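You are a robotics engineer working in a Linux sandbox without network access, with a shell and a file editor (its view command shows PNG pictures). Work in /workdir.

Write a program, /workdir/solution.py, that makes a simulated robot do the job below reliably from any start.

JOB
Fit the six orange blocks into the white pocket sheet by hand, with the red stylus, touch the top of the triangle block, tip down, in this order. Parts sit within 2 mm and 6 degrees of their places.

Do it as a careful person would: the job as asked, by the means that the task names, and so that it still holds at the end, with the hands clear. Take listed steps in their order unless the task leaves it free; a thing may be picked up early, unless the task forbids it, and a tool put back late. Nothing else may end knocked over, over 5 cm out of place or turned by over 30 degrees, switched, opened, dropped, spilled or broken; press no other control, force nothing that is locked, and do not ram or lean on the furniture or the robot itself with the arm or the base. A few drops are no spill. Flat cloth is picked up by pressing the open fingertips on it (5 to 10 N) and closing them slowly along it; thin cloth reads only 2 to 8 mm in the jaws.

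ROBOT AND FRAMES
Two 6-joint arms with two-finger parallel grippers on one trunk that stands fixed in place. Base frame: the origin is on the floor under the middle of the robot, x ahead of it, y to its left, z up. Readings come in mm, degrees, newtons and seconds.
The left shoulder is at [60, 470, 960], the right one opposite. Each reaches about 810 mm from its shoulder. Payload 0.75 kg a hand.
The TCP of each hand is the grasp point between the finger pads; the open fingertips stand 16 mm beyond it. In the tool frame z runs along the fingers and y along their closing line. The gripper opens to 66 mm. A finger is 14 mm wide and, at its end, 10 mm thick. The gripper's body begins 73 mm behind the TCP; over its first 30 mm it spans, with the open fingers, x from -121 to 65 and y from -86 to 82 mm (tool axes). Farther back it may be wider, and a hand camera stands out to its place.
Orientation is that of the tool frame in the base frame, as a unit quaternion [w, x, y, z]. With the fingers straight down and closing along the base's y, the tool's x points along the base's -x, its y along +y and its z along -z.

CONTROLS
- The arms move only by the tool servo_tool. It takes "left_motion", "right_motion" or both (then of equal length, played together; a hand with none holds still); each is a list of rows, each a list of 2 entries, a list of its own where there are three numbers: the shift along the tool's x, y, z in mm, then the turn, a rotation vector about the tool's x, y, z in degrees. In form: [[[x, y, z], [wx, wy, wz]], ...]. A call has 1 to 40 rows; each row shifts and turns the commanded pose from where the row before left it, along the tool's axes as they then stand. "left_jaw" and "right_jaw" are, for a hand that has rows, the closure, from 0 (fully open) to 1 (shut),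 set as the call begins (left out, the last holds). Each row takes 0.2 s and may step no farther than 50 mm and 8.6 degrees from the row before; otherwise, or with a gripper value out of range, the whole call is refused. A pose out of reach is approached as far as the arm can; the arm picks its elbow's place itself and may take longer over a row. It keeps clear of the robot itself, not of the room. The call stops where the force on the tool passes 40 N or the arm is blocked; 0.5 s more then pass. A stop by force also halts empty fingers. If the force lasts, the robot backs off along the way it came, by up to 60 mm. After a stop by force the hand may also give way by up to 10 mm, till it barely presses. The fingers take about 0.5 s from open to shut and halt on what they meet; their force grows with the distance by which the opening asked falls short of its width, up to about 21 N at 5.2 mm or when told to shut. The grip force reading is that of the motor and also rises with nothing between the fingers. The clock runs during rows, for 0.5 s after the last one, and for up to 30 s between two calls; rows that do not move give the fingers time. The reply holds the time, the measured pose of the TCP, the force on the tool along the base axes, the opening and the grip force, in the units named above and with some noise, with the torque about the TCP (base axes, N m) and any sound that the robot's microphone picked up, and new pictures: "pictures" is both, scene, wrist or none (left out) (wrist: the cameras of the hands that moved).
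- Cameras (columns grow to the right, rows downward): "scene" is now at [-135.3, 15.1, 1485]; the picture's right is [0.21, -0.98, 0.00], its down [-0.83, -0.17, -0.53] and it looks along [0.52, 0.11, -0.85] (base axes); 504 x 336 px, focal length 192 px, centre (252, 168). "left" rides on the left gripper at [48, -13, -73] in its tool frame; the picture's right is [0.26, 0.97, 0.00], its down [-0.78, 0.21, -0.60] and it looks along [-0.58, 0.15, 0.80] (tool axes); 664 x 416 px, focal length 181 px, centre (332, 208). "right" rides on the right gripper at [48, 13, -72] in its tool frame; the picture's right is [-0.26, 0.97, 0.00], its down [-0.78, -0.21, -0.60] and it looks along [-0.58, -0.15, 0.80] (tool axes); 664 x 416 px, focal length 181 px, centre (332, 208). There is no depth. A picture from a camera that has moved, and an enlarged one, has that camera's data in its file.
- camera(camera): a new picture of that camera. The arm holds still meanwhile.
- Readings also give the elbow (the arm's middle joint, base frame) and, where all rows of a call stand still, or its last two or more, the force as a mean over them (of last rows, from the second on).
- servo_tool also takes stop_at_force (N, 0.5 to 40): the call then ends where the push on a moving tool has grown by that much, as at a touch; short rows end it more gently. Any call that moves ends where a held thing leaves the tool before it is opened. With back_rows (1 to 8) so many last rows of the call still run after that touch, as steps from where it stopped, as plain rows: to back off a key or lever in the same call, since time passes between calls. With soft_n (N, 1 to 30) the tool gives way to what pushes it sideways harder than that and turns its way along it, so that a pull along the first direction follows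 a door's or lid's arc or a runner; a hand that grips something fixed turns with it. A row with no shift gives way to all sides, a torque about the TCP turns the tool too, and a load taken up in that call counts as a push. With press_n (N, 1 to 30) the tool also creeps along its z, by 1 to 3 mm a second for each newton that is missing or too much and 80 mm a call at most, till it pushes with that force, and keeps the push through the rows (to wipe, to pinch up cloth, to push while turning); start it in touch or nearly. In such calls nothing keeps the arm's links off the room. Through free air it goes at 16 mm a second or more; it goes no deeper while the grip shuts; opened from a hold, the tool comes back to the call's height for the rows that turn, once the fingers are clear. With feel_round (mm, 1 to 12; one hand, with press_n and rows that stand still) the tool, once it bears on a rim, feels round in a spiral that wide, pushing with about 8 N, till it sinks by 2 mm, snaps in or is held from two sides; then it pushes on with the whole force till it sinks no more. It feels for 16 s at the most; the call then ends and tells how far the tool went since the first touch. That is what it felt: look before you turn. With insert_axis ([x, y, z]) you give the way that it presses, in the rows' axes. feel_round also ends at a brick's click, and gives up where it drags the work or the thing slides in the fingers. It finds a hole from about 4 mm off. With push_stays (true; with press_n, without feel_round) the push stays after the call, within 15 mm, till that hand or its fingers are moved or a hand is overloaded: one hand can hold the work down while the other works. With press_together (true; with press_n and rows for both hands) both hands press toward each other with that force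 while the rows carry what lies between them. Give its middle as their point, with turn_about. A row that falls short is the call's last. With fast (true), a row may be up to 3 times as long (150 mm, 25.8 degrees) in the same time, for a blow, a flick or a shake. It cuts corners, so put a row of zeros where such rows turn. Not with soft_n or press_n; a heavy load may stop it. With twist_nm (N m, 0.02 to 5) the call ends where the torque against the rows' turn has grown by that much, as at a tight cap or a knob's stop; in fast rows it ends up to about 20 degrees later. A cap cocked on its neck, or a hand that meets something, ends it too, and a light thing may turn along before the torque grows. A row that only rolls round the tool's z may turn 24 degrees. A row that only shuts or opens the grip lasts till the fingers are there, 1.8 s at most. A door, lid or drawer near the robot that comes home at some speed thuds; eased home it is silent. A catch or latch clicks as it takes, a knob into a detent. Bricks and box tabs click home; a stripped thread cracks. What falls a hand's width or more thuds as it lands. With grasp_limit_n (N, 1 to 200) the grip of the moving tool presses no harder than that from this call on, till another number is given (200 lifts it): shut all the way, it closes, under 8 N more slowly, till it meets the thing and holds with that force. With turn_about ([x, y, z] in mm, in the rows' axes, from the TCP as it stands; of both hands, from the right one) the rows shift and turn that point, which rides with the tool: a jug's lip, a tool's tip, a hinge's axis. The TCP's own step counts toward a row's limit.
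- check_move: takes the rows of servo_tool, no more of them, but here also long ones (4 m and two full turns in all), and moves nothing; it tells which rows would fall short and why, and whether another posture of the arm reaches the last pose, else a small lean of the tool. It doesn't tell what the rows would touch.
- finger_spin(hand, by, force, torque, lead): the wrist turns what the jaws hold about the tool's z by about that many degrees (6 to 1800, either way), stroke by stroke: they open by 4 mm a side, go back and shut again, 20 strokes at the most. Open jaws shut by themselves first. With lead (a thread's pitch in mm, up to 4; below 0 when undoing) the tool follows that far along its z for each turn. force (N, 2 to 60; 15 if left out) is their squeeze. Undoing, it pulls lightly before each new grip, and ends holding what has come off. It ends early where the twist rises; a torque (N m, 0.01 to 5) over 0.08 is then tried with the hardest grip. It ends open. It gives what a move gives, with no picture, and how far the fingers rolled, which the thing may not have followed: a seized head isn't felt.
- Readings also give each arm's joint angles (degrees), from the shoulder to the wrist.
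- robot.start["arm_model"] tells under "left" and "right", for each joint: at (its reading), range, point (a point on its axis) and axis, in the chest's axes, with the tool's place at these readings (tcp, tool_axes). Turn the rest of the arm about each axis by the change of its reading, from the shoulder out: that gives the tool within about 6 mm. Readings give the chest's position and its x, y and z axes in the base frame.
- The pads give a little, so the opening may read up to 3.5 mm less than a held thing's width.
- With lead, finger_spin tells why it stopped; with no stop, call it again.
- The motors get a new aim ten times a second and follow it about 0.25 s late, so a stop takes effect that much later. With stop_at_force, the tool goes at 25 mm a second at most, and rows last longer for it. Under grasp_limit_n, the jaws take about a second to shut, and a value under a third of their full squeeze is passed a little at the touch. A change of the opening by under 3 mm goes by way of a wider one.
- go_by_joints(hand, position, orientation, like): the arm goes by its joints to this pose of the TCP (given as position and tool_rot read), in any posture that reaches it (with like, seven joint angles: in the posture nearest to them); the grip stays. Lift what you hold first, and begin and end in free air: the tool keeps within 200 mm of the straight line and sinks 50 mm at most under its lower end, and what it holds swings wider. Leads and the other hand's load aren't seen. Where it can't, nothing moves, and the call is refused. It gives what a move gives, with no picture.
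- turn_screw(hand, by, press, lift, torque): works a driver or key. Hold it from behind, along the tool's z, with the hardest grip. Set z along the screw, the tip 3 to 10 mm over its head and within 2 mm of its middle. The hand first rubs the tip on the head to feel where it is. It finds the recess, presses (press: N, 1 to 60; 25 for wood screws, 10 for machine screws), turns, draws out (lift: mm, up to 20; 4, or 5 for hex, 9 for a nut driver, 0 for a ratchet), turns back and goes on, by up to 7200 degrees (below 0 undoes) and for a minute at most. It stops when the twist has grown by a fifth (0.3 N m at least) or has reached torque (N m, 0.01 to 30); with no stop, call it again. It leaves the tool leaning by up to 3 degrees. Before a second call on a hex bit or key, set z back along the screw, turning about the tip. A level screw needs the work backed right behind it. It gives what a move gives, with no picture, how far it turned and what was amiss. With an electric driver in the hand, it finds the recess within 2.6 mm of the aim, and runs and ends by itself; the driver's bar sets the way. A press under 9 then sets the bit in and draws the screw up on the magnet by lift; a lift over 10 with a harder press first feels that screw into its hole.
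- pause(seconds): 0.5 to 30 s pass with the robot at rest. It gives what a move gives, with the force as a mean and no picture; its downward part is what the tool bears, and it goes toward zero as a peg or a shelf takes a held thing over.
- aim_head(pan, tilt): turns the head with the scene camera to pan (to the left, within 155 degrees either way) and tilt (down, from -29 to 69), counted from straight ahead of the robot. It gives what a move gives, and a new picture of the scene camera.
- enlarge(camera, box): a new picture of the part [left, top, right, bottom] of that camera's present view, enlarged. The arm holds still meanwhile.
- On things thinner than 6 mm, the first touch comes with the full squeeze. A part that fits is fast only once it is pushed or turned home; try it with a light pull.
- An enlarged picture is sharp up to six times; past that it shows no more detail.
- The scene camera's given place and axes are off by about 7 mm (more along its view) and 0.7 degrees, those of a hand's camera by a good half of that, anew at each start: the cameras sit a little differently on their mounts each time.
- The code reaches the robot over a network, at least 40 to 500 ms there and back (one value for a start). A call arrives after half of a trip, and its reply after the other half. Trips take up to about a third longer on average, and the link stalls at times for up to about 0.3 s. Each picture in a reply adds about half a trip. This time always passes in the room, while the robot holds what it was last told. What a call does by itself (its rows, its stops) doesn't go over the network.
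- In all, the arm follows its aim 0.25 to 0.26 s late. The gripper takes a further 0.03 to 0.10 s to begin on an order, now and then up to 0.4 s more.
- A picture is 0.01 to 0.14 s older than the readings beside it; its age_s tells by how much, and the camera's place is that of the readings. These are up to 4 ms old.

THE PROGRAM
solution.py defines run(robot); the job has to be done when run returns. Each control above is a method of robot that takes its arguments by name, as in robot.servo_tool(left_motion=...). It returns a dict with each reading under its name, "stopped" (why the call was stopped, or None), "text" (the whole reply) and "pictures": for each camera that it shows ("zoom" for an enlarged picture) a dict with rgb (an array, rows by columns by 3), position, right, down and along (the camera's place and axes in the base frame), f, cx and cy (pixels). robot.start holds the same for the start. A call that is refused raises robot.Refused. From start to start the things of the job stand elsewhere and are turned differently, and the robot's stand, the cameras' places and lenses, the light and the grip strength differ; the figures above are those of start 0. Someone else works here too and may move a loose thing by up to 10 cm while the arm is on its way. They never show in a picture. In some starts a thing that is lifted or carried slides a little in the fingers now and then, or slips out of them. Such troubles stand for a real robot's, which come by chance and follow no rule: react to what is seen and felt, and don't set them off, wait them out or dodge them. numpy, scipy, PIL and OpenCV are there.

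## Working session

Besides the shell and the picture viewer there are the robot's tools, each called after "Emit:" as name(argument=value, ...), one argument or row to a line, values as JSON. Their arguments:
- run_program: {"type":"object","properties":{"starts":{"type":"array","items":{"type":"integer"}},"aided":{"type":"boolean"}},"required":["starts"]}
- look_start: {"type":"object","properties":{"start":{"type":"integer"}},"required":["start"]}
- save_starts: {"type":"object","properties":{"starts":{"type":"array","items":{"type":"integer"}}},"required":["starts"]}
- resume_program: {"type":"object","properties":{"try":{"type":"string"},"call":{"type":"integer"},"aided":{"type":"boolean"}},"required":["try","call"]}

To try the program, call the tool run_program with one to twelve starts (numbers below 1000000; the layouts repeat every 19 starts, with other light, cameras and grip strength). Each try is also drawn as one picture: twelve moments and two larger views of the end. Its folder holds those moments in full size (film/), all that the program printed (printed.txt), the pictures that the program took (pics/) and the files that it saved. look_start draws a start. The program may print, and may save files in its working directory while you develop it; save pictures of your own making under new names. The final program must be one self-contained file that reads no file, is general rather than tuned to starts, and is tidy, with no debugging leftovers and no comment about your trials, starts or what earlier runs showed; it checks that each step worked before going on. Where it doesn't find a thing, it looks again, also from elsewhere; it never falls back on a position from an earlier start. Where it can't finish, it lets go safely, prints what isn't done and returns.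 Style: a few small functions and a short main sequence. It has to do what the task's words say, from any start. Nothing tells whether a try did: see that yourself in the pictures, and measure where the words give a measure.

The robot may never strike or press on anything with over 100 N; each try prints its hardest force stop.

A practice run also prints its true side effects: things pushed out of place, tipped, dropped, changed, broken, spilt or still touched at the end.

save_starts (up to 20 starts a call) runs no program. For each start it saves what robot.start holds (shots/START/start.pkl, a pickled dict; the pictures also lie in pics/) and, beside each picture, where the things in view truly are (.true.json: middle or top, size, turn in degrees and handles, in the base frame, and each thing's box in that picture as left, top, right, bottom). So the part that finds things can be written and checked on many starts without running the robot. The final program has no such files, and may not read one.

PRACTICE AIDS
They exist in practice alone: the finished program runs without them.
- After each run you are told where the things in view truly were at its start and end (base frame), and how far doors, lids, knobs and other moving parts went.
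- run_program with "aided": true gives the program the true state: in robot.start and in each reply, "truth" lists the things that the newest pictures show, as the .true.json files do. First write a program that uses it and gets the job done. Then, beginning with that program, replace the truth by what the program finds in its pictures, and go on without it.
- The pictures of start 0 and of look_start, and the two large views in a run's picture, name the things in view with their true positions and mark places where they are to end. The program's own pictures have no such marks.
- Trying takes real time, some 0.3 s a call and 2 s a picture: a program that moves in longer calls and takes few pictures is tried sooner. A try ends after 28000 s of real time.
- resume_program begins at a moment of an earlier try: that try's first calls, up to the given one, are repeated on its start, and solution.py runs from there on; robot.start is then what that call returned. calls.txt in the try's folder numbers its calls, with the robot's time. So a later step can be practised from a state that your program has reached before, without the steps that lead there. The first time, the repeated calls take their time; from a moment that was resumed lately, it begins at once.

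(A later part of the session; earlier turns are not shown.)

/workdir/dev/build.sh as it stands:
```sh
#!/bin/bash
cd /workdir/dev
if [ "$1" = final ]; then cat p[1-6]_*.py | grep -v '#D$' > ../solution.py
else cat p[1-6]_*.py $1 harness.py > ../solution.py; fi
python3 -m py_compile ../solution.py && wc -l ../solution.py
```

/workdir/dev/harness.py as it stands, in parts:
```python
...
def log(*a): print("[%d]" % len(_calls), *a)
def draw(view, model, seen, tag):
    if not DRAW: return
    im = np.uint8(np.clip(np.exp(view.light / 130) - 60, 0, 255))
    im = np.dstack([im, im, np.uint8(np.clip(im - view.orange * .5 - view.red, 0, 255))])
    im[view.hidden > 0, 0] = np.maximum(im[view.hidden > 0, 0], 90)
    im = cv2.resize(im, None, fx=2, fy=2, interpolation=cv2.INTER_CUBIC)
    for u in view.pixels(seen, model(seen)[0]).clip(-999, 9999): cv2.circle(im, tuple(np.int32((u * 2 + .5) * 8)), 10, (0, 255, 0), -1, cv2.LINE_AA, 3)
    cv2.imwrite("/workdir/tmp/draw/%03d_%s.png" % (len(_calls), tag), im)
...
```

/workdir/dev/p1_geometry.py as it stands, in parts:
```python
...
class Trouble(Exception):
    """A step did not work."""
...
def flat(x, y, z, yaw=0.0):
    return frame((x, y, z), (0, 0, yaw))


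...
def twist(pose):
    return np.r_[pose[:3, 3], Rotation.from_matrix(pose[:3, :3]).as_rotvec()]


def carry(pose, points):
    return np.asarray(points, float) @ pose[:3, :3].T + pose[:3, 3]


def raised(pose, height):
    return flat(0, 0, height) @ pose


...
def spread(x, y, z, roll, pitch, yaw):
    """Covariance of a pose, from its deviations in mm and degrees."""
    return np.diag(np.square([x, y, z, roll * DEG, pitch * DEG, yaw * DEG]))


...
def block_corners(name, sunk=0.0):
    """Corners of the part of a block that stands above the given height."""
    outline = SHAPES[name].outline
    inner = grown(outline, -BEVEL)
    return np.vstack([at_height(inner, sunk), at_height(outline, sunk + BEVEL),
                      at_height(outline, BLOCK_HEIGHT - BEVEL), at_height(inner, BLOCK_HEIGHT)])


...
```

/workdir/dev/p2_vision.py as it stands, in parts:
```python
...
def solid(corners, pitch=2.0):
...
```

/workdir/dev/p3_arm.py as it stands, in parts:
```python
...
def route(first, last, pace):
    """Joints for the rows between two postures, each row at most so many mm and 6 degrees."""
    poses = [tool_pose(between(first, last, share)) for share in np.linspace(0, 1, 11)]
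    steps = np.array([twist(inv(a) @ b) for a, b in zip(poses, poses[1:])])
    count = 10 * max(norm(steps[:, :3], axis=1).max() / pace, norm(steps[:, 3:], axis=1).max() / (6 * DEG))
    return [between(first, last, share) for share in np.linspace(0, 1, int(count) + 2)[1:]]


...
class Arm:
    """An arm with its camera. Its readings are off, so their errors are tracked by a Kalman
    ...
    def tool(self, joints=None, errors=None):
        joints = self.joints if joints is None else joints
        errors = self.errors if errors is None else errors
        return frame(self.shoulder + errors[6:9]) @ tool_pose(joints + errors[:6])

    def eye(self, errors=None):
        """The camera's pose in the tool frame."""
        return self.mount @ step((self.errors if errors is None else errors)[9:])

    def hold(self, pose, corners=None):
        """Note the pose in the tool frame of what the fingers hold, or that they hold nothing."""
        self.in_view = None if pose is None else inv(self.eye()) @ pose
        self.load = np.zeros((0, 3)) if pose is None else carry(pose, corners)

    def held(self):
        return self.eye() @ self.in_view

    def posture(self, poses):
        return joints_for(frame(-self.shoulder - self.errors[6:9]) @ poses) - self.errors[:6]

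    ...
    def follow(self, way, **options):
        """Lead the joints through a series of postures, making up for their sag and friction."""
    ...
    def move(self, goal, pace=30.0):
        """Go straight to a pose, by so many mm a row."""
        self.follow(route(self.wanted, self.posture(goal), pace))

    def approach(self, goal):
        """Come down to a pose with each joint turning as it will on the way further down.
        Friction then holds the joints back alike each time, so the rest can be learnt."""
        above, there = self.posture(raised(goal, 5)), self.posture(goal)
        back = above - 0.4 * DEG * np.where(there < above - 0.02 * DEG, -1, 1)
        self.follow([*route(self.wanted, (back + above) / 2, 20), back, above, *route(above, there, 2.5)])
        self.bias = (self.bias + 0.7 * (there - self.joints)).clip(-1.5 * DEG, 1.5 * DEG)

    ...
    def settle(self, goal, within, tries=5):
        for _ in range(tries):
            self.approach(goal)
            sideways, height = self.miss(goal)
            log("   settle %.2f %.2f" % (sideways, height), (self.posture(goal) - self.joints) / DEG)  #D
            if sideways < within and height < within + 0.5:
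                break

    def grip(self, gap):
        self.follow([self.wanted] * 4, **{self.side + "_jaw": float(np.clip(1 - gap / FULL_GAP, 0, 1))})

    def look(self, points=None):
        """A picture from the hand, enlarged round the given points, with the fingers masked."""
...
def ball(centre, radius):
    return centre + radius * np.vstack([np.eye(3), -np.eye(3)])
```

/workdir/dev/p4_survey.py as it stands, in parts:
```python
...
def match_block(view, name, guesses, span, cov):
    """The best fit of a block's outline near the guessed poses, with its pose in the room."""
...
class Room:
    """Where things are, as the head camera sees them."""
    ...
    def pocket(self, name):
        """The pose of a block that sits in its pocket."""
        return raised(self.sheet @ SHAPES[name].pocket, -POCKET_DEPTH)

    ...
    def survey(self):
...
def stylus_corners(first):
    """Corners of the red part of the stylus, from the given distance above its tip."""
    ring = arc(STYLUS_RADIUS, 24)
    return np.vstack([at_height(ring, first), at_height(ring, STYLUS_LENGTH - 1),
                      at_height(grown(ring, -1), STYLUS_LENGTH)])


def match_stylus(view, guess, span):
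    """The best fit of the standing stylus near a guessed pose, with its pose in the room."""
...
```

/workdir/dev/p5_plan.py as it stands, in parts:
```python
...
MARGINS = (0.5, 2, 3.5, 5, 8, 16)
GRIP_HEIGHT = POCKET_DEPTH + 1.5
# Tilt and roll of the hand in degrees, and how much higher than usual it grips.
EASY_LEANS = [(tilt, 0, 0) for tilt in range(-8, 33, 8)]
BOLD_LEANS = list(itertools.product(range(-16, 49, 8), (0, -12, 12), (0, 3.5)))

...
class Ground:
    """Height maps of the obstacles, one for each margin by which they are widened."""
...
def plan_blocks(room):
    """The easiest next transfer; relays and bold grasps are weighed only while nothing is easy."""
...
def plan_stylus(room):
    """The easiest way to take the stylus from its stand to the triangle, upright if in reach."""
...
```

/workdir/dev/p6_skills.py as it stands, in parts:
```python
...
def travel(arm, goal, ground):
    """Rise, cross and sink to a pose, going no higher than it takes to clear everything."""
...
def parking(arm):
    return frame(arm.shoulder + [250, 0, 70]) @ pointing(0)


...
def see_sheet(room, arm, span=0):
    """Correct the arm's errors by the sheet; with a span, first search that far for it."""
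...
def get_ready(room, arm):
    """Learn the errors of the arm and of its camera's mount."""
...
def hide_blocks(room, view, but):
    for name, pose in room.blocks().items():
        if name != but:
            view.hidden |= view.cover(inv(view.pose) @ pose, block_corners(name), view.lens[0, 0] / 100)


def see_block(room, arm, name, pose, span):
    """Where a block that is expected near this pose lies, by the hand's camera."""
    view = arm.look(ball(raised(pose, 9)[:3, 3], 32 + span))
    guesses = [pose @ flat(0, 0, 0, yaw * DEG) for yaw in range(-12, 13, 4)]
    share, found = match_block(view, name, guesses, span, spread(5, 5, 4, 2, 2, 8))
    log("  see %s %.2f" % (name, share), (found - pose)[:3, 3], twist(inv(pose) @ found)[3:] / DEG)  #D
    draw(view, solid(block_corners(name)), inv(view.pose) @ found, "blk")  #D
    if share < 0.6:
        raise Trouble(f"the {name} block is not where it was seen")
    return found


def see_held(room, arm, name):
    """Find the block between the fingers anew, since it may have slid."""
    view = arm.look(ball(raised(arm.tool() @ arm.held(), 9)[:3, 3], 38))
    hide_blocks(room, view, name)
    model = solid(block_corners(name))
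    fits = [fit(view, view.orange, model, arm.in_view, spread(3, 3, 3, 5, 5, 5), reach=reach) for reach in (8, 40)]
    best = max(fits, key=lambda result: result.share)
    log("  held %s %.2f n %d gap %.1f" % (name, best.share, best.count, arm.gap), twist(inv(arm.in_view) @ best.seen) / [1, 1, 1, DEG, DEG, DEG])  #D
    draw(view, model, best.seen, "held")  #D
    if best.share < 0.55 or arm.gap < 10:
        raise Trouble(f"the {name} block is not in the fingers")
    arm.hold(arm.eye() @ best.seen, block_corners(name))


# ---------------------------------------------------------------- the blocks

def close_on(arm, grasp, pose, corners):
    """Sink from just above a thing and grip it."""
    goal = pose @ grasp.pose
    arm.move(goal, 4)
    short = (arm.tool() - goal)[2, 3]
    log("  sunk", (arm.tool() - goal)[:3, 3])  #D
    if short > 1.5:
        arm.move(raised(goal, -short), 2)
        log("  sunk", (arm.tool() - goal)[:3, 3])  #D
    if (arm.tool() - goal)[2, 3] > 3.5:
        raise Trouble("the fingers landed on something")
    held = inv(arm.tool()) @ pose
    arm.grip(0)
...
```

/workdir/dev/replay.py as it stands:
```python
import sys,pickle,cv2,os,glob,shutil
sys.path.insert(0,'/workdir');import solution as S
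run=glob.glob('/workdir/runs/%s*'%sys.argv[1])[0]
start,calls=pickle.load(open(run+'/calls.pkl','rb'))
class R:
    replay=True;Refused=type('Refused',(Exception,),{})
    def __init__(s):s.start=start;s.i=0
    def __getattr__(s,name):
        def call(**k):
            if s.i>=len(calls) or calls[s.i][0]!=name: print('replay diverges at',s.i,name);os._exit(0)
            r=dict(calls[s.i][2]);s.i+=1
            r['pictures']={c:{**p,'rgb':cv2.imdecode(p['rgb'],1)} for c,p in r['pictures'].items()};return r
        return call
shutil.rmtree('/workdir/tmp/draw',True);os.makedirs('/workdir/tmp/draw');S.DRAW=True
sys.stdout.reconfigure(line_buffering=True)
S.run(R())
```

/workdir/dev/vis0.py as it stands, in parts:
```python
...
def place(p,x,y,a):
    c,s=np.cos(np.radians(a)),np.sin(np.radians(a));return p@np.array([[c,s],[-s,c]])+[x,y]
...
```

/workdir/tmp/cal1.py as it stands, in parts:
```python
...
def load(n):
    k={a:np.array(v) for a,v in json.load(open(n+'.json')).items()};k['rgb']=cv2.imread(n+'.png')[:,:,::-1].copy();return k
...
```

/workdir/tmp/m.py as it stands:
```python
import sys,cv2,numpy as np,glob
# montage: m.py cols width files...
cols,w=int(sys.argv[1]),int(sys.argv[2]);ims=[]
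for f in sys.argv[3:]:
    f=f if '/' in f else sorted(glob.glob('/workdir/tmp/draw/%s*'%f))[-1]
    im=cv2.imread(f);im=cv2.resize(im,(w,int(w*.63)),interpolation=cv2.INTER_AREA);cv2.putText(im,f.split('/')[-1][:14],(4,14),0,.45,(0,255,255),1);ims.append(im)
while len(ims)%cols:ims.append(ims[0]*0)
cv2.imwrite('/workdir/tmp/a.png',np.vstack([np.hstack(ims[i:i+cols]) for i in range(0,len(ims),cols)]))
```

```bash
cd /workdir; grep 'triangle.*next' runs/014_start0/printed.txt; cat > tmp/c.py <<'E'
import sys,pickle,glob,numpy as np
np.set_printoptions(precision=2,suppress=True,linewidth=200)
start,calls=pickle.load(open(glob.glob('/workdir/runs/%s*'%sys.argv[1])[0]+'/calls.pkl','rb'));h=sys.argv[2]
for i in range(int(sys.argv[3]),int(sys.argv[4])+1):
    n,k,r=calls[i-1]
    if h+'_position' in r: print(i,n,len(k.get(h+'_motion',[])),r['time_s'],r[h+'_position'],'F',r[h+'_wrist_force'],'gap',r[h+'_finger_gap'],r[h+'_grip_force'],r.get('sound',''),r['stopped'] or '')
E
python3 tmp/c.py 014 left 41 47; python3 tmp/c.py 014 left 79 87; python3 tmp/c.py 014 left 102 105; python3 dev/replay.py 014 >/dev/null 2>&1; python3 tmp/m.py 3 520 078 081 085 089 100 101
```

```text
[10]   triangle 1.00 [ 370.74 -114.05  759.01] yaw 14.8 lean 1.4 next 0.45
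[32]   triangle 1.00 [ 370.73 -114.08  759.01] yaw 14.7 lean 1.4 next 0.46
[73]   triangle 1.00 [ 370.72 -114.05  759.01] yaw 14.8 lean 1.4 next 0.44
41 servo_tool 5 69.8 [384.3, -42.8, 790.9] F [-2.5, 5.1, 1.0] gap 39.8 0.0  
42 servo_tool 5 71.6 [383.1, -46.0, 792.4] F [-2.5, 4.5, 0.9] gap 39.8 0.0  
43 servo_tool 4 73.2 [383.7, -46.3, 778.6] F [0.5, 0.5, 0.3] gap 39.8 0.0  
44 servo_tool 4 74.7 [383.7, -45.8, 778.2] F [-2.8, 4.6, 2.4] gap 25.4 21.2  
46 servo_tool 2 76.7 [384.9, -46.9, 813.9] F [1.8, -0.2, -1.8] gap 25.4 20.9  
47 servo_tool 11 79.7 [489.8, 261.1, 812.5] F [3.7, -2.2, -1.9] gap 25.4 21.4  
79 servo_tool 6 128.6 [462.1, 15.4, 788.2] F [-2.8, 2.9, 0.9] gap 52.5 0.0  
80 servo_tool 6 130.6 [462.6, 13.0, 794.1] F [-0.5, -0.3, 1.3] gap 52.5 0.0  
82 servo_tool 6 133.2 [462.3, 12.7, 791.8] F [-0.4, 0.2, 1.2] gap 52.5 0.1  
83 servo_tool 4 134.8 [461.5, 14.1, 776.4] F [-0.5, 1.6, 0.8] gap 52.5 0.0  
84 servo_tool 4 136.9 [463.3, 15.0, 774.3] F [-0.8, 0.9, 1.6] gap 36.8 20.9  
86 servo_tool 1 138.6 [462.7, 16.3, 799.0] F [4.1, -5.2, -1.3] gap 36.8 20.8  
87 servo_tool 8 141.0 [419.4, 122.9, 805.9] F [3.4, -3.2, -2.1] gap 36.8 20.8  
102 servo_tool 5 158.2 [418.4, 125.2, 784.1] F [0.2, -1.2, 1.2] gap 36.8 21.1  
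103 servo_tool 5 160.0 [419.0, 124.2, 777.7] F [-2.7, 2.6, 9.8] gap 36.8 21.2  
104 servo_tool 2 161.3 [423.7, 121.8, 777.6] F [-6.2, 4.1, 8.3] gap 36.8 20.4  
105 servo_tool 2 162.5 [422.0, 122.8, 777.9] F [3.7, -4.6, -0.4] gap 36.8 21.1  
```

View /workdir/tmp/a.png

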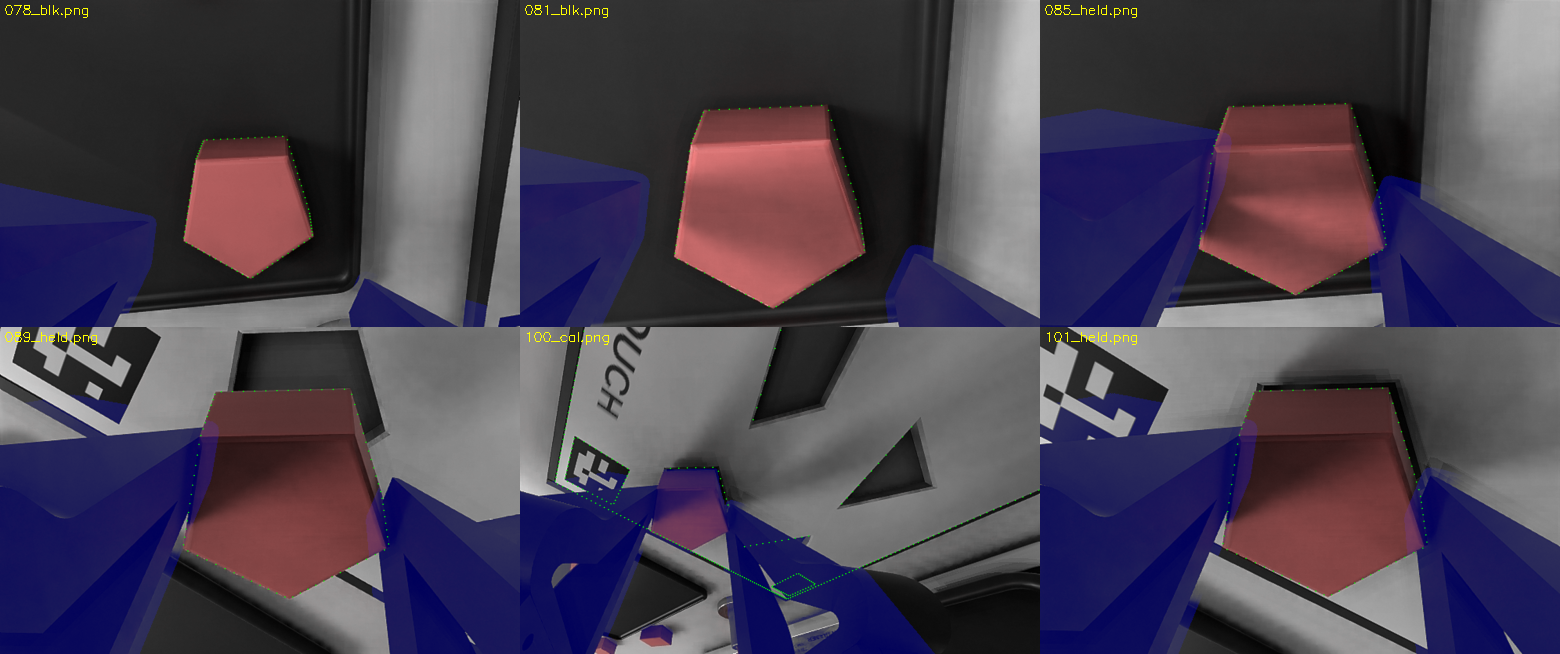

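```bash
cd /workdir/dev; python3 - <<'E'
s=open('p3_arm.py').read()
s=s.replace("back, above, *route(above, there, 2.5)])","back, above, *route(above, there, 2.5), there, there])")
s=s.replace('''    def grip(self, gap):
''','''    def sink(self, goal):
        """Go slowly to a pose just below, and come to rest."""
        there = self.posture(goal)
        self.follow([*route(self.wanted, there, 3.5), there, there])

    def grip(self, gap):
        self.sense[:3] *= 0.4
''')
open('p3_arm.py','w').write(s)
s=open('p5_plan.py').read()
s=s.replace("GRIP_HEIGHT = POCKET_DEPTH + 1.5","GRIP_HEIGHT = POCKET_DEPTH + 2.5").replace("(0, -12, 12), (0, 3.5)","(0, -12, 12), (0, 2.5)")
open('p5_plan.py','w').write(s)
s=open('p6_skills.py').read()
a=s.index("def see_block(")
s=s[:a]+'''def see_block(room, arm, name, pose, span):
    """Where a block that is expected near this pose lies, by the hand's camera."""
    view = arm.look(ball(raised(pose, 9)[:3, 3], 32 + span))
    guesses = [pose @ flat(0, 0, 0, yaw * DEG) for yaw in range(-12, 13, 4)]
    share, found = match_block(view, name, guesses, span, spread(5, 5, 4, 2, 2, 8))
    log("  see %s %.2f" % (name, share), (found - pose)[:3, 3], twist(inv(pose) @ found)[3:] / DEG)  #D
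    draw(view, solid(block_corners(name)), inv(view.pose) @ found, "blk")  #D
    if share < 0.6:
        raise Trouble(f"the {name} block is not where it was seen")
    return found


def see_stylus(arm, pose, span):
    """Where the stylus stands, by the hand's camera."""
    view = arm.look(np.vstack([ball(raised(pose, z)[:3, 3], 15 + span) for z in (25, 95)]))
    share, found = match_stylus(view, pose, span)
    log("  see stylus %.2f" % share, (found - pose)[:3, 3], twist(inv(pose) @ found)[3:] / DEG)  #D
    if share < 0.6:
        raise Trouble("the stylus is not where it was seen")
    return found


def see_held(room, arm, name):
    """Find the thing between the fingers anew, since it may have slid."""
    corners = stylus_corners(0) if name == "stylus" else block_corners(name)
    view = arm.look(np.vstack([ball(point, 12) for point in carry(arm.tool() @ arm.held(), corners)]))
    hide_blocks(room, view, name)
    image = view.red if name == "stylus" else view.orange
    fits = [fit(view, image, solid(corners), arm.in_view, spread(3, 3, 3, 5, 5, 5), reach=reach) for reach in (8, 40)]
    best = max(fits, key=lambda result: result.share)
    log("  held %s %.2f n %d gap %.1f" % (name, best.share, best.count, arm.gap), twist(inv(arm.in_view) @ best.seen) / [1, 1, 1, DEG, DEG, DEG])  #D
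    draw(view, solid(corners), best.seen, "held")  #D
    if best.share < 0.55 or arm.gap < 6:
        raise Trouble(f"the {name} is not in the fingers")
    arm.hold(arm.eye() @ best.seen, corners)


# ---------------------------------------------------------------- handling

def close_on(arm, grasp, pose, corners):
    """Sink from just above a thing and grip it."""
    goal = pose @ grasp.pose
    arm.sink(goal)
    short = (arm.tool() - goal)[2, 3]
    log("  sunk", (arm.tool() - goal)[:3, 3])  #D
    if short > 2:
        arm.sink(raised(goal, 0.5 - short))
        log("  sunk", (arm.tool() - goal)[:3, 3])  #D
    if (arm.tool() - goal)[2, 3] > 3.5:
        raise Trouble("the fingers landed on something")
    arm.grip(0)
    log("  gripped gap %.1f of %.1f" % (arm.gap, grasp.width), (arm.tool() - goal)[:3, 3])  #D
    if not -6 < arm.gap - grasp.width < 3:
        raise Trouble("the fingers did not close as planned")
    arm.hold(inv(arm.tool()) @ pose, corners)


def let_go(arm, rise):
    arm.grip(arm.gap + 11)
    arm.hold(None)
    arm.move(raised(arm.tool(), rise), 10)


def hold_over(room, arm, name, target, height, within):
    """Bring the held thing over a place, by what the hand's camera sees of both."""
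    seen = see_sheet(room, arm)
    see_held(room, arm, name)
    arm.settle(raised(target, height) @ inv(arm.held()), within, 4)
    return seen


def standing_off(arm, target):
    """How high the held thing is above its place."""
    return (arm.tool() @ arm.held())[2, 3] - target[2, 3]


def take_block(room, transfer):
    name, grasp = transfer.name, transfer.grasp
    arm, pose = grasp.arm, room.loose[name]
    arm.grip(transfer.opening)
    travel(arm, raised(pose @ grasp.pose, 35), Ground(room))
    see_sheet(room, arm)
    for span, within in ((18, 4), (5, 2)):
        pose = see_block(room, arm, name, pose, span)
        arm.settle(raised(pose @ grasp.pose, 14), within, 3)
    close_on(arm, grasp, pose, block_corners(name))
    see_held(room, arm, name)


def insert(room, arm, name, target):
    """Press the block into its pocket; where it stays on the rim, lift it and aim anew."""
    hold_over(room, arm, name, target, POCKET_DEPTH + 5, 3)
    for _ in range(8):
        if not hold_over(room, arm, name, target, POCKET_DEPTH + 3, 1.0):
            raise Trouble("the sheet is not where it was seen")
        arm.sink(raised(target, -2.5) @ inv(arm.held()))
        log("  pressed", twist(inv(target) @ arm.tool() @ arm.held()) / [1, 1, 1, DEG, DEG, DEG])  #D
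        if standing_off(arm, target) < 3:
            return
        arm.move(raised(target, POCKET_DEPTH + 7) @ inv(arm.held()), 5)
    raise Trouble(f"the {name} block does not go into its pocket")


def move_block(room, transfer):
    name, arm, target = transfer.name, transfer.grasp.arm, transfer.target
    take_block(room, transfer)
    travel(arm, raised(target, 28) @ inv(arm.held()), Ground(room, name))
    if norm((target - room.pocket(name))[:3, 3]) < 1:
        insert(room, arm, name, target)
    else:
        hold_over(room, arm, name, target, 8, 2.5)
        arm.sink(raised(target, -2) @ inv(arm.held()))
        log("  set down", twist(inv(target) @ arm.tool() @ arm.held()) / [1, 1, 1, DEG, DEG, DEG])  #D
    room.loose[name] = target
    let_go(arm, 30)


def take_stylus(room, transfer):
    """Draw the stylus out of its stand; give the pose that it stood in."""
    grasp, pose = transfer.grasp, room.stand
    arm, above = grasp.arm, STYLUS_LENGTH + 18 - grasp.pose[2, 3]
    arm.grip(transfer.opening)
    travel(arm, raised(pose @ grasp.pose, above + 10), Ground(room))
    see_sheet(room, arm)
    for span, height in ((18, above), (5, 10)):
        pose = see_stylus(arm, pose, span)
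        arm.settle(raised(pose @ grasp.pose, height), 2, 3)
    close_on(arm, grasp, pose, stylus_corners(0))
    arm.move(raised(arm.tool(), STAND_HEIGHT + 10), 5)
    see_held(room, arm, "stylus")
    return pose


def touch(room, arm, target):
    """Set the tip of the stylus on the triangle block, till the arm is felt to stop there."""
    travel(arm, raised(target, 25) @ inv(arm.held()), Ground(room, "stylus"))
    for height in (12, 6):
        hold_over(room, arm, "stylus", target, height, 2.5)
    for depth in (4, 7, 10):
        arm.sink(raised(target, -depth) @ inv(arm.held()))
        log("  touch", twist(inv(target) @ arm.tool() @ arm.held()) / [1, 1, 1, DEG, DEG, DEG])  #D
        if standing_off(arm, target) > 3 - depth:
            arm.robot.pause(seconds=1.5)
            return
    raise Trouble("the stylus met nothing")


def put_back(room, arm, pose):
    travel(arm, raised(pose, STAND_HEIGHT + 15) @ inv(arm.held()), Ground(room, "stylus"))
    for height in (STAND_HEIGHT, STAND_HEIGHT - 4):
        hold_over(room, arm, "stylus", pose, height, 1.2)
    arm.look()  #D
    arm.sink(raised(pose, 1) @ inv(arm.held()))
    log("  put back", twist(inv(pose) @ arm.tool() @ arm.held()) / [1, 1, 1, DEG, DEG, DEG])  #D
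    let_go(arm, 50)


# ---------------------------------------------------------------- the job

def fit_blocks(room):
    for _ in range(30):
        room.survey()
        if len(room.seated) == len(SHAPES):
            return
        transfer = plan_blocks(room)
        if transfer is None:
            raise Trouble("no block that is left can be seen and reached")
        log("PLAN", transfer.name, transfer.grasp.arm.side, "cost %.1f tilt %.0f" % (transfer.cost, np.arccos(-transfer.grasp.pose[2, 2]) / DEG), transfer.target[:3, 3])  #D
        try:
            move_block(room, transfer)
        except Trouble as trouble:
            log("TROUBLE", trouble)  #D
            let_go(transfer.grasp.arm, 30)
        travel(transfer.grasp.arm, parking(transfer.grasp.arm), Ground(room))


def touch_triangle(room):
    transfer = plan_stylus(room)
    arm = transfer.grasp.arm
    log("PLAN stylus", arm.side, "cost %.1f tilt %.0f" % (transfer.cost, np.arccos(-transfer.grasp.pose[2, 2]) / DEG), transfer.grasp.pose[:3, 3])  #D
    pose = take_stylus(room, transfer)
    touch(room, arm, transfer.target)
    put_back(room, arm, pose)
    travel(arm, parking(arm), Ground(room))


def run(robot):
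    arms = [Arm(robot, side) for side in ("left", "right")]
    for arm in arms:
        arm.move(parking(arm))
    room = Room(robot, arms)
    room.survey()
    for arm in arms:
        get_ready(room, arm)
    fit_blocks(room)
    touch_triangle(room)
'''
open('p6_skills.py','w').write(s)
E
./build.sh
```

```text
1195 ../solution.py
```

Emit:
run_program(
  starts=[0,4],
)

```text
start 0: the program ran to its end; ended at 493 s after 305 calls; force stops 0; side effects: none; picture: runs/015_start0/film.png
truly, at the start (base frame, mm): square block middle [512.0, -98.0, 759.0], turned -34.0 degrees; triangle block middle [382.0, -107.0, 763.0], turned -105.0 degrees; semicircle block middle [393.0, 22.0, 763.0], turned -85.0 degrees; pentagon block middle [463.0, 13.0, 763.0], turned -102.0 degrees; diamond block middle [384.0, -42.0, 763.0], turned -13.0 degrees; trapezoid block middle [466.0, -209.0, 759.0], turned 134.0 degrees; red stylus middle [547.0, 34.0, 808.0], turned -83.0 degrees; pocket sheet middle [455.0, 195.0, 756.0], turned -90.0 degrees; carrying handle middle [619.0, 165.0, 789.0], turned to -0.0 degrees (shut 0.0, open 90.0); stylus stand middle [547.0, 34.0, 772.0], turned -83.0 degrees; block tray middle [418.0, -46.0, 754.0], turned -97.0 degrees; left latch lever middle [621.0, 325.0, 822.0], turned to -0.0 degrees (shut 0.0, open 110.0); left latch loop middle [621.0, 325.0, 809.0], turned to 0.0 degrees (shut 0.0, open 170.0); right latch lever middle [621.0, 5.0, 822.0], turned to -0.0 degrees (shut 0.0, open 110.0); right latch loop middle [621.0, 5.0, 809.0], turned to 0.0 degrees (shut 0.0, open 170.0); power switch middle [623.0, -73.0, 805.0], turned to 12.0 degrees (shut -12.0, open 12.0)
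truly, at the end (base frame, mm): square block middle [417.0, 261.0, 765.0], turned 58.0 degrees; triangle block middle [494.0, 195.0, 765.0], turned -65.0 degrees; semicircle block middle [491.0, 122.0, 765.0], turned -127.0 degrees; pentagon block middle [419.0, 120.0, 765.0], turned -141.0 degrees; diamond block middle [488.0, 262.0, 765.0], turned -37.0 degrees; trapezoid block middle [417.0, 190.0, 765.0], turned -61.0 degrees; red stylus middle [547.0, 34.0, 808.0], turned -84.0 degrees; pocket sheet middle [453.0, 192.0, 756.0], turned -89.0 degrees; touch pointer middle [635.0, -525.0, 755.0], turned -90.0 degrees
truly, parts that move: carrying handle turns from 0 (shut) to 90 (open) degrees: -0 at the start, -0 to -0 on the way, -0 at the end; left latch lever turns from 0 (shut) to 110 (open) degrees: -0 at the start, -0 to -0 on the way, -0 at the end; left latch loop turns from 0 (shut) to 170 (open) degrees: 0 at the start, 0 to 0 on the way, 0 at the end; right latch lever turns from 0 (shut) to 110 (open) degrees: -0 at the start, -0 to -0 on the way, -0 at the end; right latch loop turns from 0 (shut) to 170 (open) degrees: 0 at the start, 0 to 0 on the way, 0 at the end; power switch turns from -12 (shut) to 12 (open) degrees: 12 at the start, 12 to 12 on the way, 12 at the end; stop button rim turns from 0 (shut) to 50 (open) degrees: -0 at the start, -0 to -0 on the way, -0 at the end; emergency stop button slides from 0 (shut) to 4 (open) mm: -0 at the start, -0 to -0 on the way, -0 at the end
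 [ 0.62 -0.47 -0.25 -0.12 -0.25 -0.31]
[261] sheet share 0.99
[261]   sits? square share 0.91 [1.37 0.2  1.57]
[261]   sits? diamond share 0.96 [0.35 0.61 1.11]
[261]   sits? trapezoid share 1.00 [0.71 1.06 1.35]
[261]   sits? semicircle share 0.91 [0.08 0.86 0.76]
[261]   sits? pentagon share 0.90 [0.76 0.26 1.05]
[261]   sits? triangle share 1.00 [0.73 0.4  1.42]
[264]   stylus [np.float64(0.18), np.float64(0.26), np.float64(0.6)] [542.82  24.4  763.63]
[264] survey: sheet [449.5  182.58 767.75] -89.65807850097711 seated ['diamond', 'pentagon', 'semicircle', 'square', 'trapezoid', 'triangle'] loose []
[264] PLAN stylus left cost 1.8 tilt 36 [-1.39  1.25 80.53]
[268]   calib left share 0.00 n 0 [0. 0. 0.] [-0. -0.  0.]
[269]   see stylus 0.85 [ 1.35 -3.47 -2.41] [-0.66 -0.49 -0.  ]
[270]    settle 2.95 4.00 [-0.05  0.   -0.58 -0.31  0.06  0.1 ]
[271]    settle 0.91 1.21 [-0.09 -0.13  0.09  0.17 -0.15 -0.59]
[272]   see stylus 0.85 [ 0.27 -0.26  0.4 ] [-0.21 -0.41  0.  ]
[273]    settle 1.57 0.68 [ 0.01  0.27 -0.28 -0.03 -0.24  0.08]
[274]   sunk [ 0.36  0.64 -1.88]
[275]   gripped gap 11.9 of 13.0 [ 0.49  0.75 -2.26]
[277]   held stylus 0.78 n 65 gap 11.9 [ 5.18 -2.2   1.62 -3.2  -4.65  0.89]
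[279]   calib left share 1.00 n 225 [0.16 0.94 0.2 ] [ 0.14 -0.03  0.01]
[280]   held stylus 0.82 n 60 gap 12.0 [-1.97  1.46 -0.21  1.57  2.38  0.36]
[281]    settle 2.83 2.88 [-0.4  -0.13 -0.42 -0.14  0.65 -0.16]
[282]    settle 1.76 2.00 [ 0.1  -0.15 -0.04  0.17 -0.35  0.  ]
[283]   calib left share 1.00 n 230 [ 0.08 -0.1  -0.14] [-0.01 -0.01  0.  ]
[284]   held stylus 0.87 n 52 gap 12.0 [-0.62  0.37 -0.13  0.45  0.7   0.21]
[285]    settle 0.99 0.16 [ 0.11 -0.14  0.26  0.26 -0.25 -0.18]
[286]   touch [ 1.02 -1.18 -1.6  -0.14 -0.23 -0.17]
[287]   touch [ 2.15 -2.41 -1.57 -0.52 -0.39 -0.34]
[291]   calib left share 0.00 n 0 [0. 0. 0.] [-0. -0. -0.]
[292]   held stylus 0.82 n 69 gap 12.0 [ 1.48 -0.68  0.46 -1.78 -2.81  0.43]
[293]    settle 2.64 4.80 [-0.13 -0.03 -0.7   0.41  0.2  -0.37]
[294]    settle 0.28 3.36 [ 0.02 -0.54  0.53 -0.18 -0.39 -0.08]
[295]    settle 2.20 1.67 [ 0.15  0.67 -0.98 -0.35  0.39  0.21]
[296]    settle 0.77 1.02 [-0.19 -0.21  0.22  0.6  -0.11 -0.47]
[297]   calib left share 0.00 n 0 [0. 0. 0.] [-0.  0.  0.]
[298]   held stylus 0.78 n 66 gap 12.0 [-0.04 -0.14 -0.24 -0.11  0.03  0.37]
[299]    settle 0.78 1.02 [-0.01  0.08 -0.35 -0.12  0.29 -0.25]
[301]   put back [ 1.34  0.69  3.14 -0.09  0.02  0.12]
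real time 765 s, calls 305, pictures 141

start 4: the program ran to its end; ended at 450 s after 354 calls; force stops 0; side effects: none; picture: runs/015_start4/film.png
truly, at the start (base frame, mm): square block middle [428.0, -189.0, 759.0], turned 106.0 degrees; triangle block middle [333.0, -313.0, 759.0], turned -33.0 degrees; semicircle block middle [228.0, -117.0, 759.0], turned -88.0 degrees; pentagon block middle [371.0, -103.0, 763.0], turned 97.0 degrees; diamond block middle [295.0, -145.0, 763.0], turned -6.0 degrees; trapezoid block middle [365.0, -209.0, 763.0], turned -104.0 degrees; red stylus middle [466.0, -119.0, 808.0], turned -92.0 degrees; pocket sheet middle [355.0, 95.0, 756.0], turned -90.0 degrees; carrying handle middle [519.0, 65.0, 789.0], turned to -0.0 degrees (shut 0.0, open 90.0); right latch lever middle [521.0, -95.0, 822.0], turned to -0.0 degrees (shut 0.0, open 110.0); block tray middle [330.0, -145.0, 754.0], turned -90.0 degrees; stylus stand middle [466.0, -119.0, 772.0], turned -92.0 degrees; left latch lever middle [521.0, 225.0, 822.0], turned to -0.0 degrees (shut 0.0, open 110.0); left latch loop middle [521.0, 225.0, 809.0], turned to 0.0 degrees (shut 0.0, open 170.0); stop button rim middle [589.0, -196.0, 854.0], turned to -0.0 degrees (shut 0.0, open 50.0); emergency stop button middle [589.0, -196.0, 854.0], slid to -0.0 (shut 0.0, open 4.0)
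truly, at the end (base frame, mm): square block middle [320.0, 164.0, 765.0], turned 147.0 degrees; triangle block middle [397.0, 96.0, 765.0], turned -66.0 degrees; semicircle block middle [394.0, 23.0, 765.0], turned -127.0 degrees; pentagon block middle [320.0, 21.0, 765.0], turned 146.0 degrees; diamond block middle [392.0, 164.0, 765.0], turned 143.0 degrees; trapezoid block middle [321.0, 94.0, 765.0], turned -62.0 degrees; red stylus middle [467.0, -118.0, 808.0], turned -88.0 degrees; save key middle [586.0, -471.0, 776.0], slid to -0.0 (shut 0.0, open 3.0); left latch lever middle [521.0, 225.0, 822.0], turned to -0.0 degrees (shut 0.0, open 110.0); touch pointer middle [535.0, -625.0, 755.0], turned -90.0 degrees; left latch loop middle [521.0, 225.0, 809.0], turned to 0.0 degrees (shut 0.0, open 170.0); vision keypad middle [600.0, -420.0, 762.0], turned -90.0 degrees; memory stick middle [594.0, -523.0, 754.0], turned -82.0 degrees; keypad cord middle [582.0, -300.0, 760.0]; block tray middle [323.0, -144.0, 754.0], turned -90.0 degrees; stop button rim middle [589.0, -196.0, 854.0], turned to -0.0 degrees (shut 0.0, open 50.0)
truly, parts that move: carrying handle turns from 0 (shut) to 90 (open) degrees: -0 at the start, -0 to -0 on the way, -0 at the end; right latch lever turns from 0 (shut) to 110 (open) degrees: -0 at the start, -0 to -0 on the way, -0 at the end; left latch lever turns from 0 (shut) to 110 (open) degrees: -0 at the start, -0 to -0 on the way, -0 at the end; left latch loop turns from 0 (shut) to 170 (open) degrees: 0 at the start, 0 to 0 on the way, 0 at the end; stop button rim turns from 0 (shut) to 50 (open) degrees: -0 at the start, -0 to -0 on the way, -0 at the end; emergency stop button slides from 0 (shut) to 4 (open) mm: -0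 at the start, -0 to -0 on the way, -0 at the end; power switch turns from -12 (shut) to 12 (open) degrees: 12 at the start, 12 to 12 on the way, 12 at the end; capture key slides from 0 (shut) to 3 (open) mm: -0 at the start, -0 to -0 on the way, -0 at the end
0.15  0.16 -0.2  -0.07  0.24  0.03]
[305]    settle 1.38 0.63 [ 0.1  -0.07 -0.02 -0.26  0.47  0.32]
[306]    settle 0.67 0.26 [-0.15  0.2  -0.31  0.37  0.26 -0.38]
[307]   pressed [ 0.55  0.35 -0.36 -0.08 -0.14 -0.15]
[312] sheet share 0.92
[312]   sits? square share 0.78 [0.91 0.81 1.18]
[312]   sits? diamond share 0.96 [0.19 1.01 1.1 ]
[312]   sits? trapezoid share 0.77 [0.68 0.67 1.08]
[312]   sits? semicircle share 0.95 [0.36 0.88 1.49]
[312]   sits? pentagon share 0.80 [1.12 0.48 1.71]
[312]   sits? triangle share 1.00 [0.18 0.4  1.3 ]
[318]   stylus [np.float64(0.11), np.float64(0.15), np.float64(0.11), np.float64(0.09), np.float64(0.15), np.float64(0.25), np.float64(0.72)] [ 464.91 -109.19  764.19]
[318] survey: sheet [353.82 104.57 768.33] -89.8789715889907 seated ['diamond', 'pentagon', 'semicircle', 'square', 'trapezoid', 'triangle'] loose []
[318] PLAN stylus right cost 1.8 tilt 36 [-1.83 -0.39 80.53]
[322]   calib right share 0.00 n 0 [0. 0. 0.] [-0. -0.  0.]
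[323]   see stylus 0.86 [ 1.92  9.19 -1.09] [ 0.88 -0.5  -0.  ]
[324]    settle 1.36 1.12 [-0.12 -0.   -0.24  0.23  0.15 -0.29]
[325]   see stylus 0.89 [ 0.73 -0.43  0.54] [-0.01 -0.56  0.  ]
[326]    settle 0.36 1.05 [ 0.02 -0.21  0.23 -0.28 -0.21  0.41]
[327]   sunk [-0.64 -0.43  0.9 ]
[328]   gripped gap 11.8 of 13.0 [-0.63 -0.59  0.63]
[330]   held stylus 0.77 n 66 gap 11.8 [ 4.58 -0.07  1.65  0.76 -4.74 -0.2 ]
[332]   calib right share 0.45 n 85 [0. 0. 0.] [0. 0. 0.]
[333]   held stylus 0.86 n 63 gap 11.8 [-1.44 -0.31  0.   -0.45  1.77 -0.38]
[334]    settle 3.32 1.49 [-0.21  0.12 -0.41 -0.12 -0.    0.12]
[335]    settle 1.07 0.47 [ 0.1  -0.02 -0.02 -0.05 -0.05  0.01]
[336]   calib right share 0.44 n 83 [0. 0. 0.] [ 0. -0. -0.]
[337]   held stylus 0.92 n 61 gap 11.8 [-1.09 -0.15 -0.07 -0.19  1.74  0.04]
[338]    settle 1.56 2.03 [-0.16 -0.05 -0.3   0.21  0.34 -0.45]
[339]   touch [ 0.88  2.04  1.34  0.02 -0.39  0.44]
[343]   calib right share 0.00 n 0 [0. 0. 0.] [ 0. -0.  0.]
[344]   held stylus 0.79 n 69 gap 11.9 [ 2.71  0.21  0.33  0.68 -4.62 -0.12]
[345]    settle 1.20 1.43 [-0.01  0.   -0.29  0.17  0.16  0.17]
[346]   calib right share 0.84 n 47 [-0.08  0.07 -1.34] [ 0.12  0.19 -0.27]
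[347]   held stylus 0.82 n 71 gap 11.9 [ 0.02  0.09 -0.11 -0.03  0.31 -0.14]
[348]    settle 1.69 1.30 [-0.02  0.05 -0.26 -0.33  0.09 -0.01]
[349]    settle 0.88 0.48 [-0.03 -0.06  0.07 -0.31 -0.05  0.5 ]
[351]   put back [ 0.03  0.18  0.99 -0.15 -0.24 -0.02]
real time 770 s, calls 354, pictures 192
```

```bash
cd /workdir && ls dev runs | head -60 && wc -l dev/*.py && cat dev/build.sh
```

```text
dev:
__pycache__
base.py
build.sh
harness.py
kin.py
p1_geometry.py
p2_vision.py
p3_arm.py
p4_survey.py
p5_plan.py
p6_skills.py
replay.py
vis0.py
x1.py

runs:
002_start1
003_start0
004_start0
005_start0
006_start0
007_start0
008_start0
009_start0
010_start0
011_start0
012_start0
013_start0
013_start8
014_start0
015_start0
015_start4
   36 dev/base.py
   32 dev/harness.py
   19 dev/kin.py
  149 dev/p1_geometry.py
  168 dev/p2_vision.py
  225 dev/p3_arm.py
  190 dev/p4_survey.py
  162 dev/p5_plan.py
  269 dev/p6_skills.py
   16 dev/replay.py
   35 dev/vis0.py
   15 dev/x1.py
 1316 total
#!/bin/bash
cd /workdir/dev
if [ "$1" = final ]; then cat p[1-6]_*.py | grep -v '#D$' > ../solution.py
else cat p[1-6]_*.py $1 harness.py > ../solution.py; fi
python3 -m py_compile ../solution.py && wc -l ../solution.py
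```

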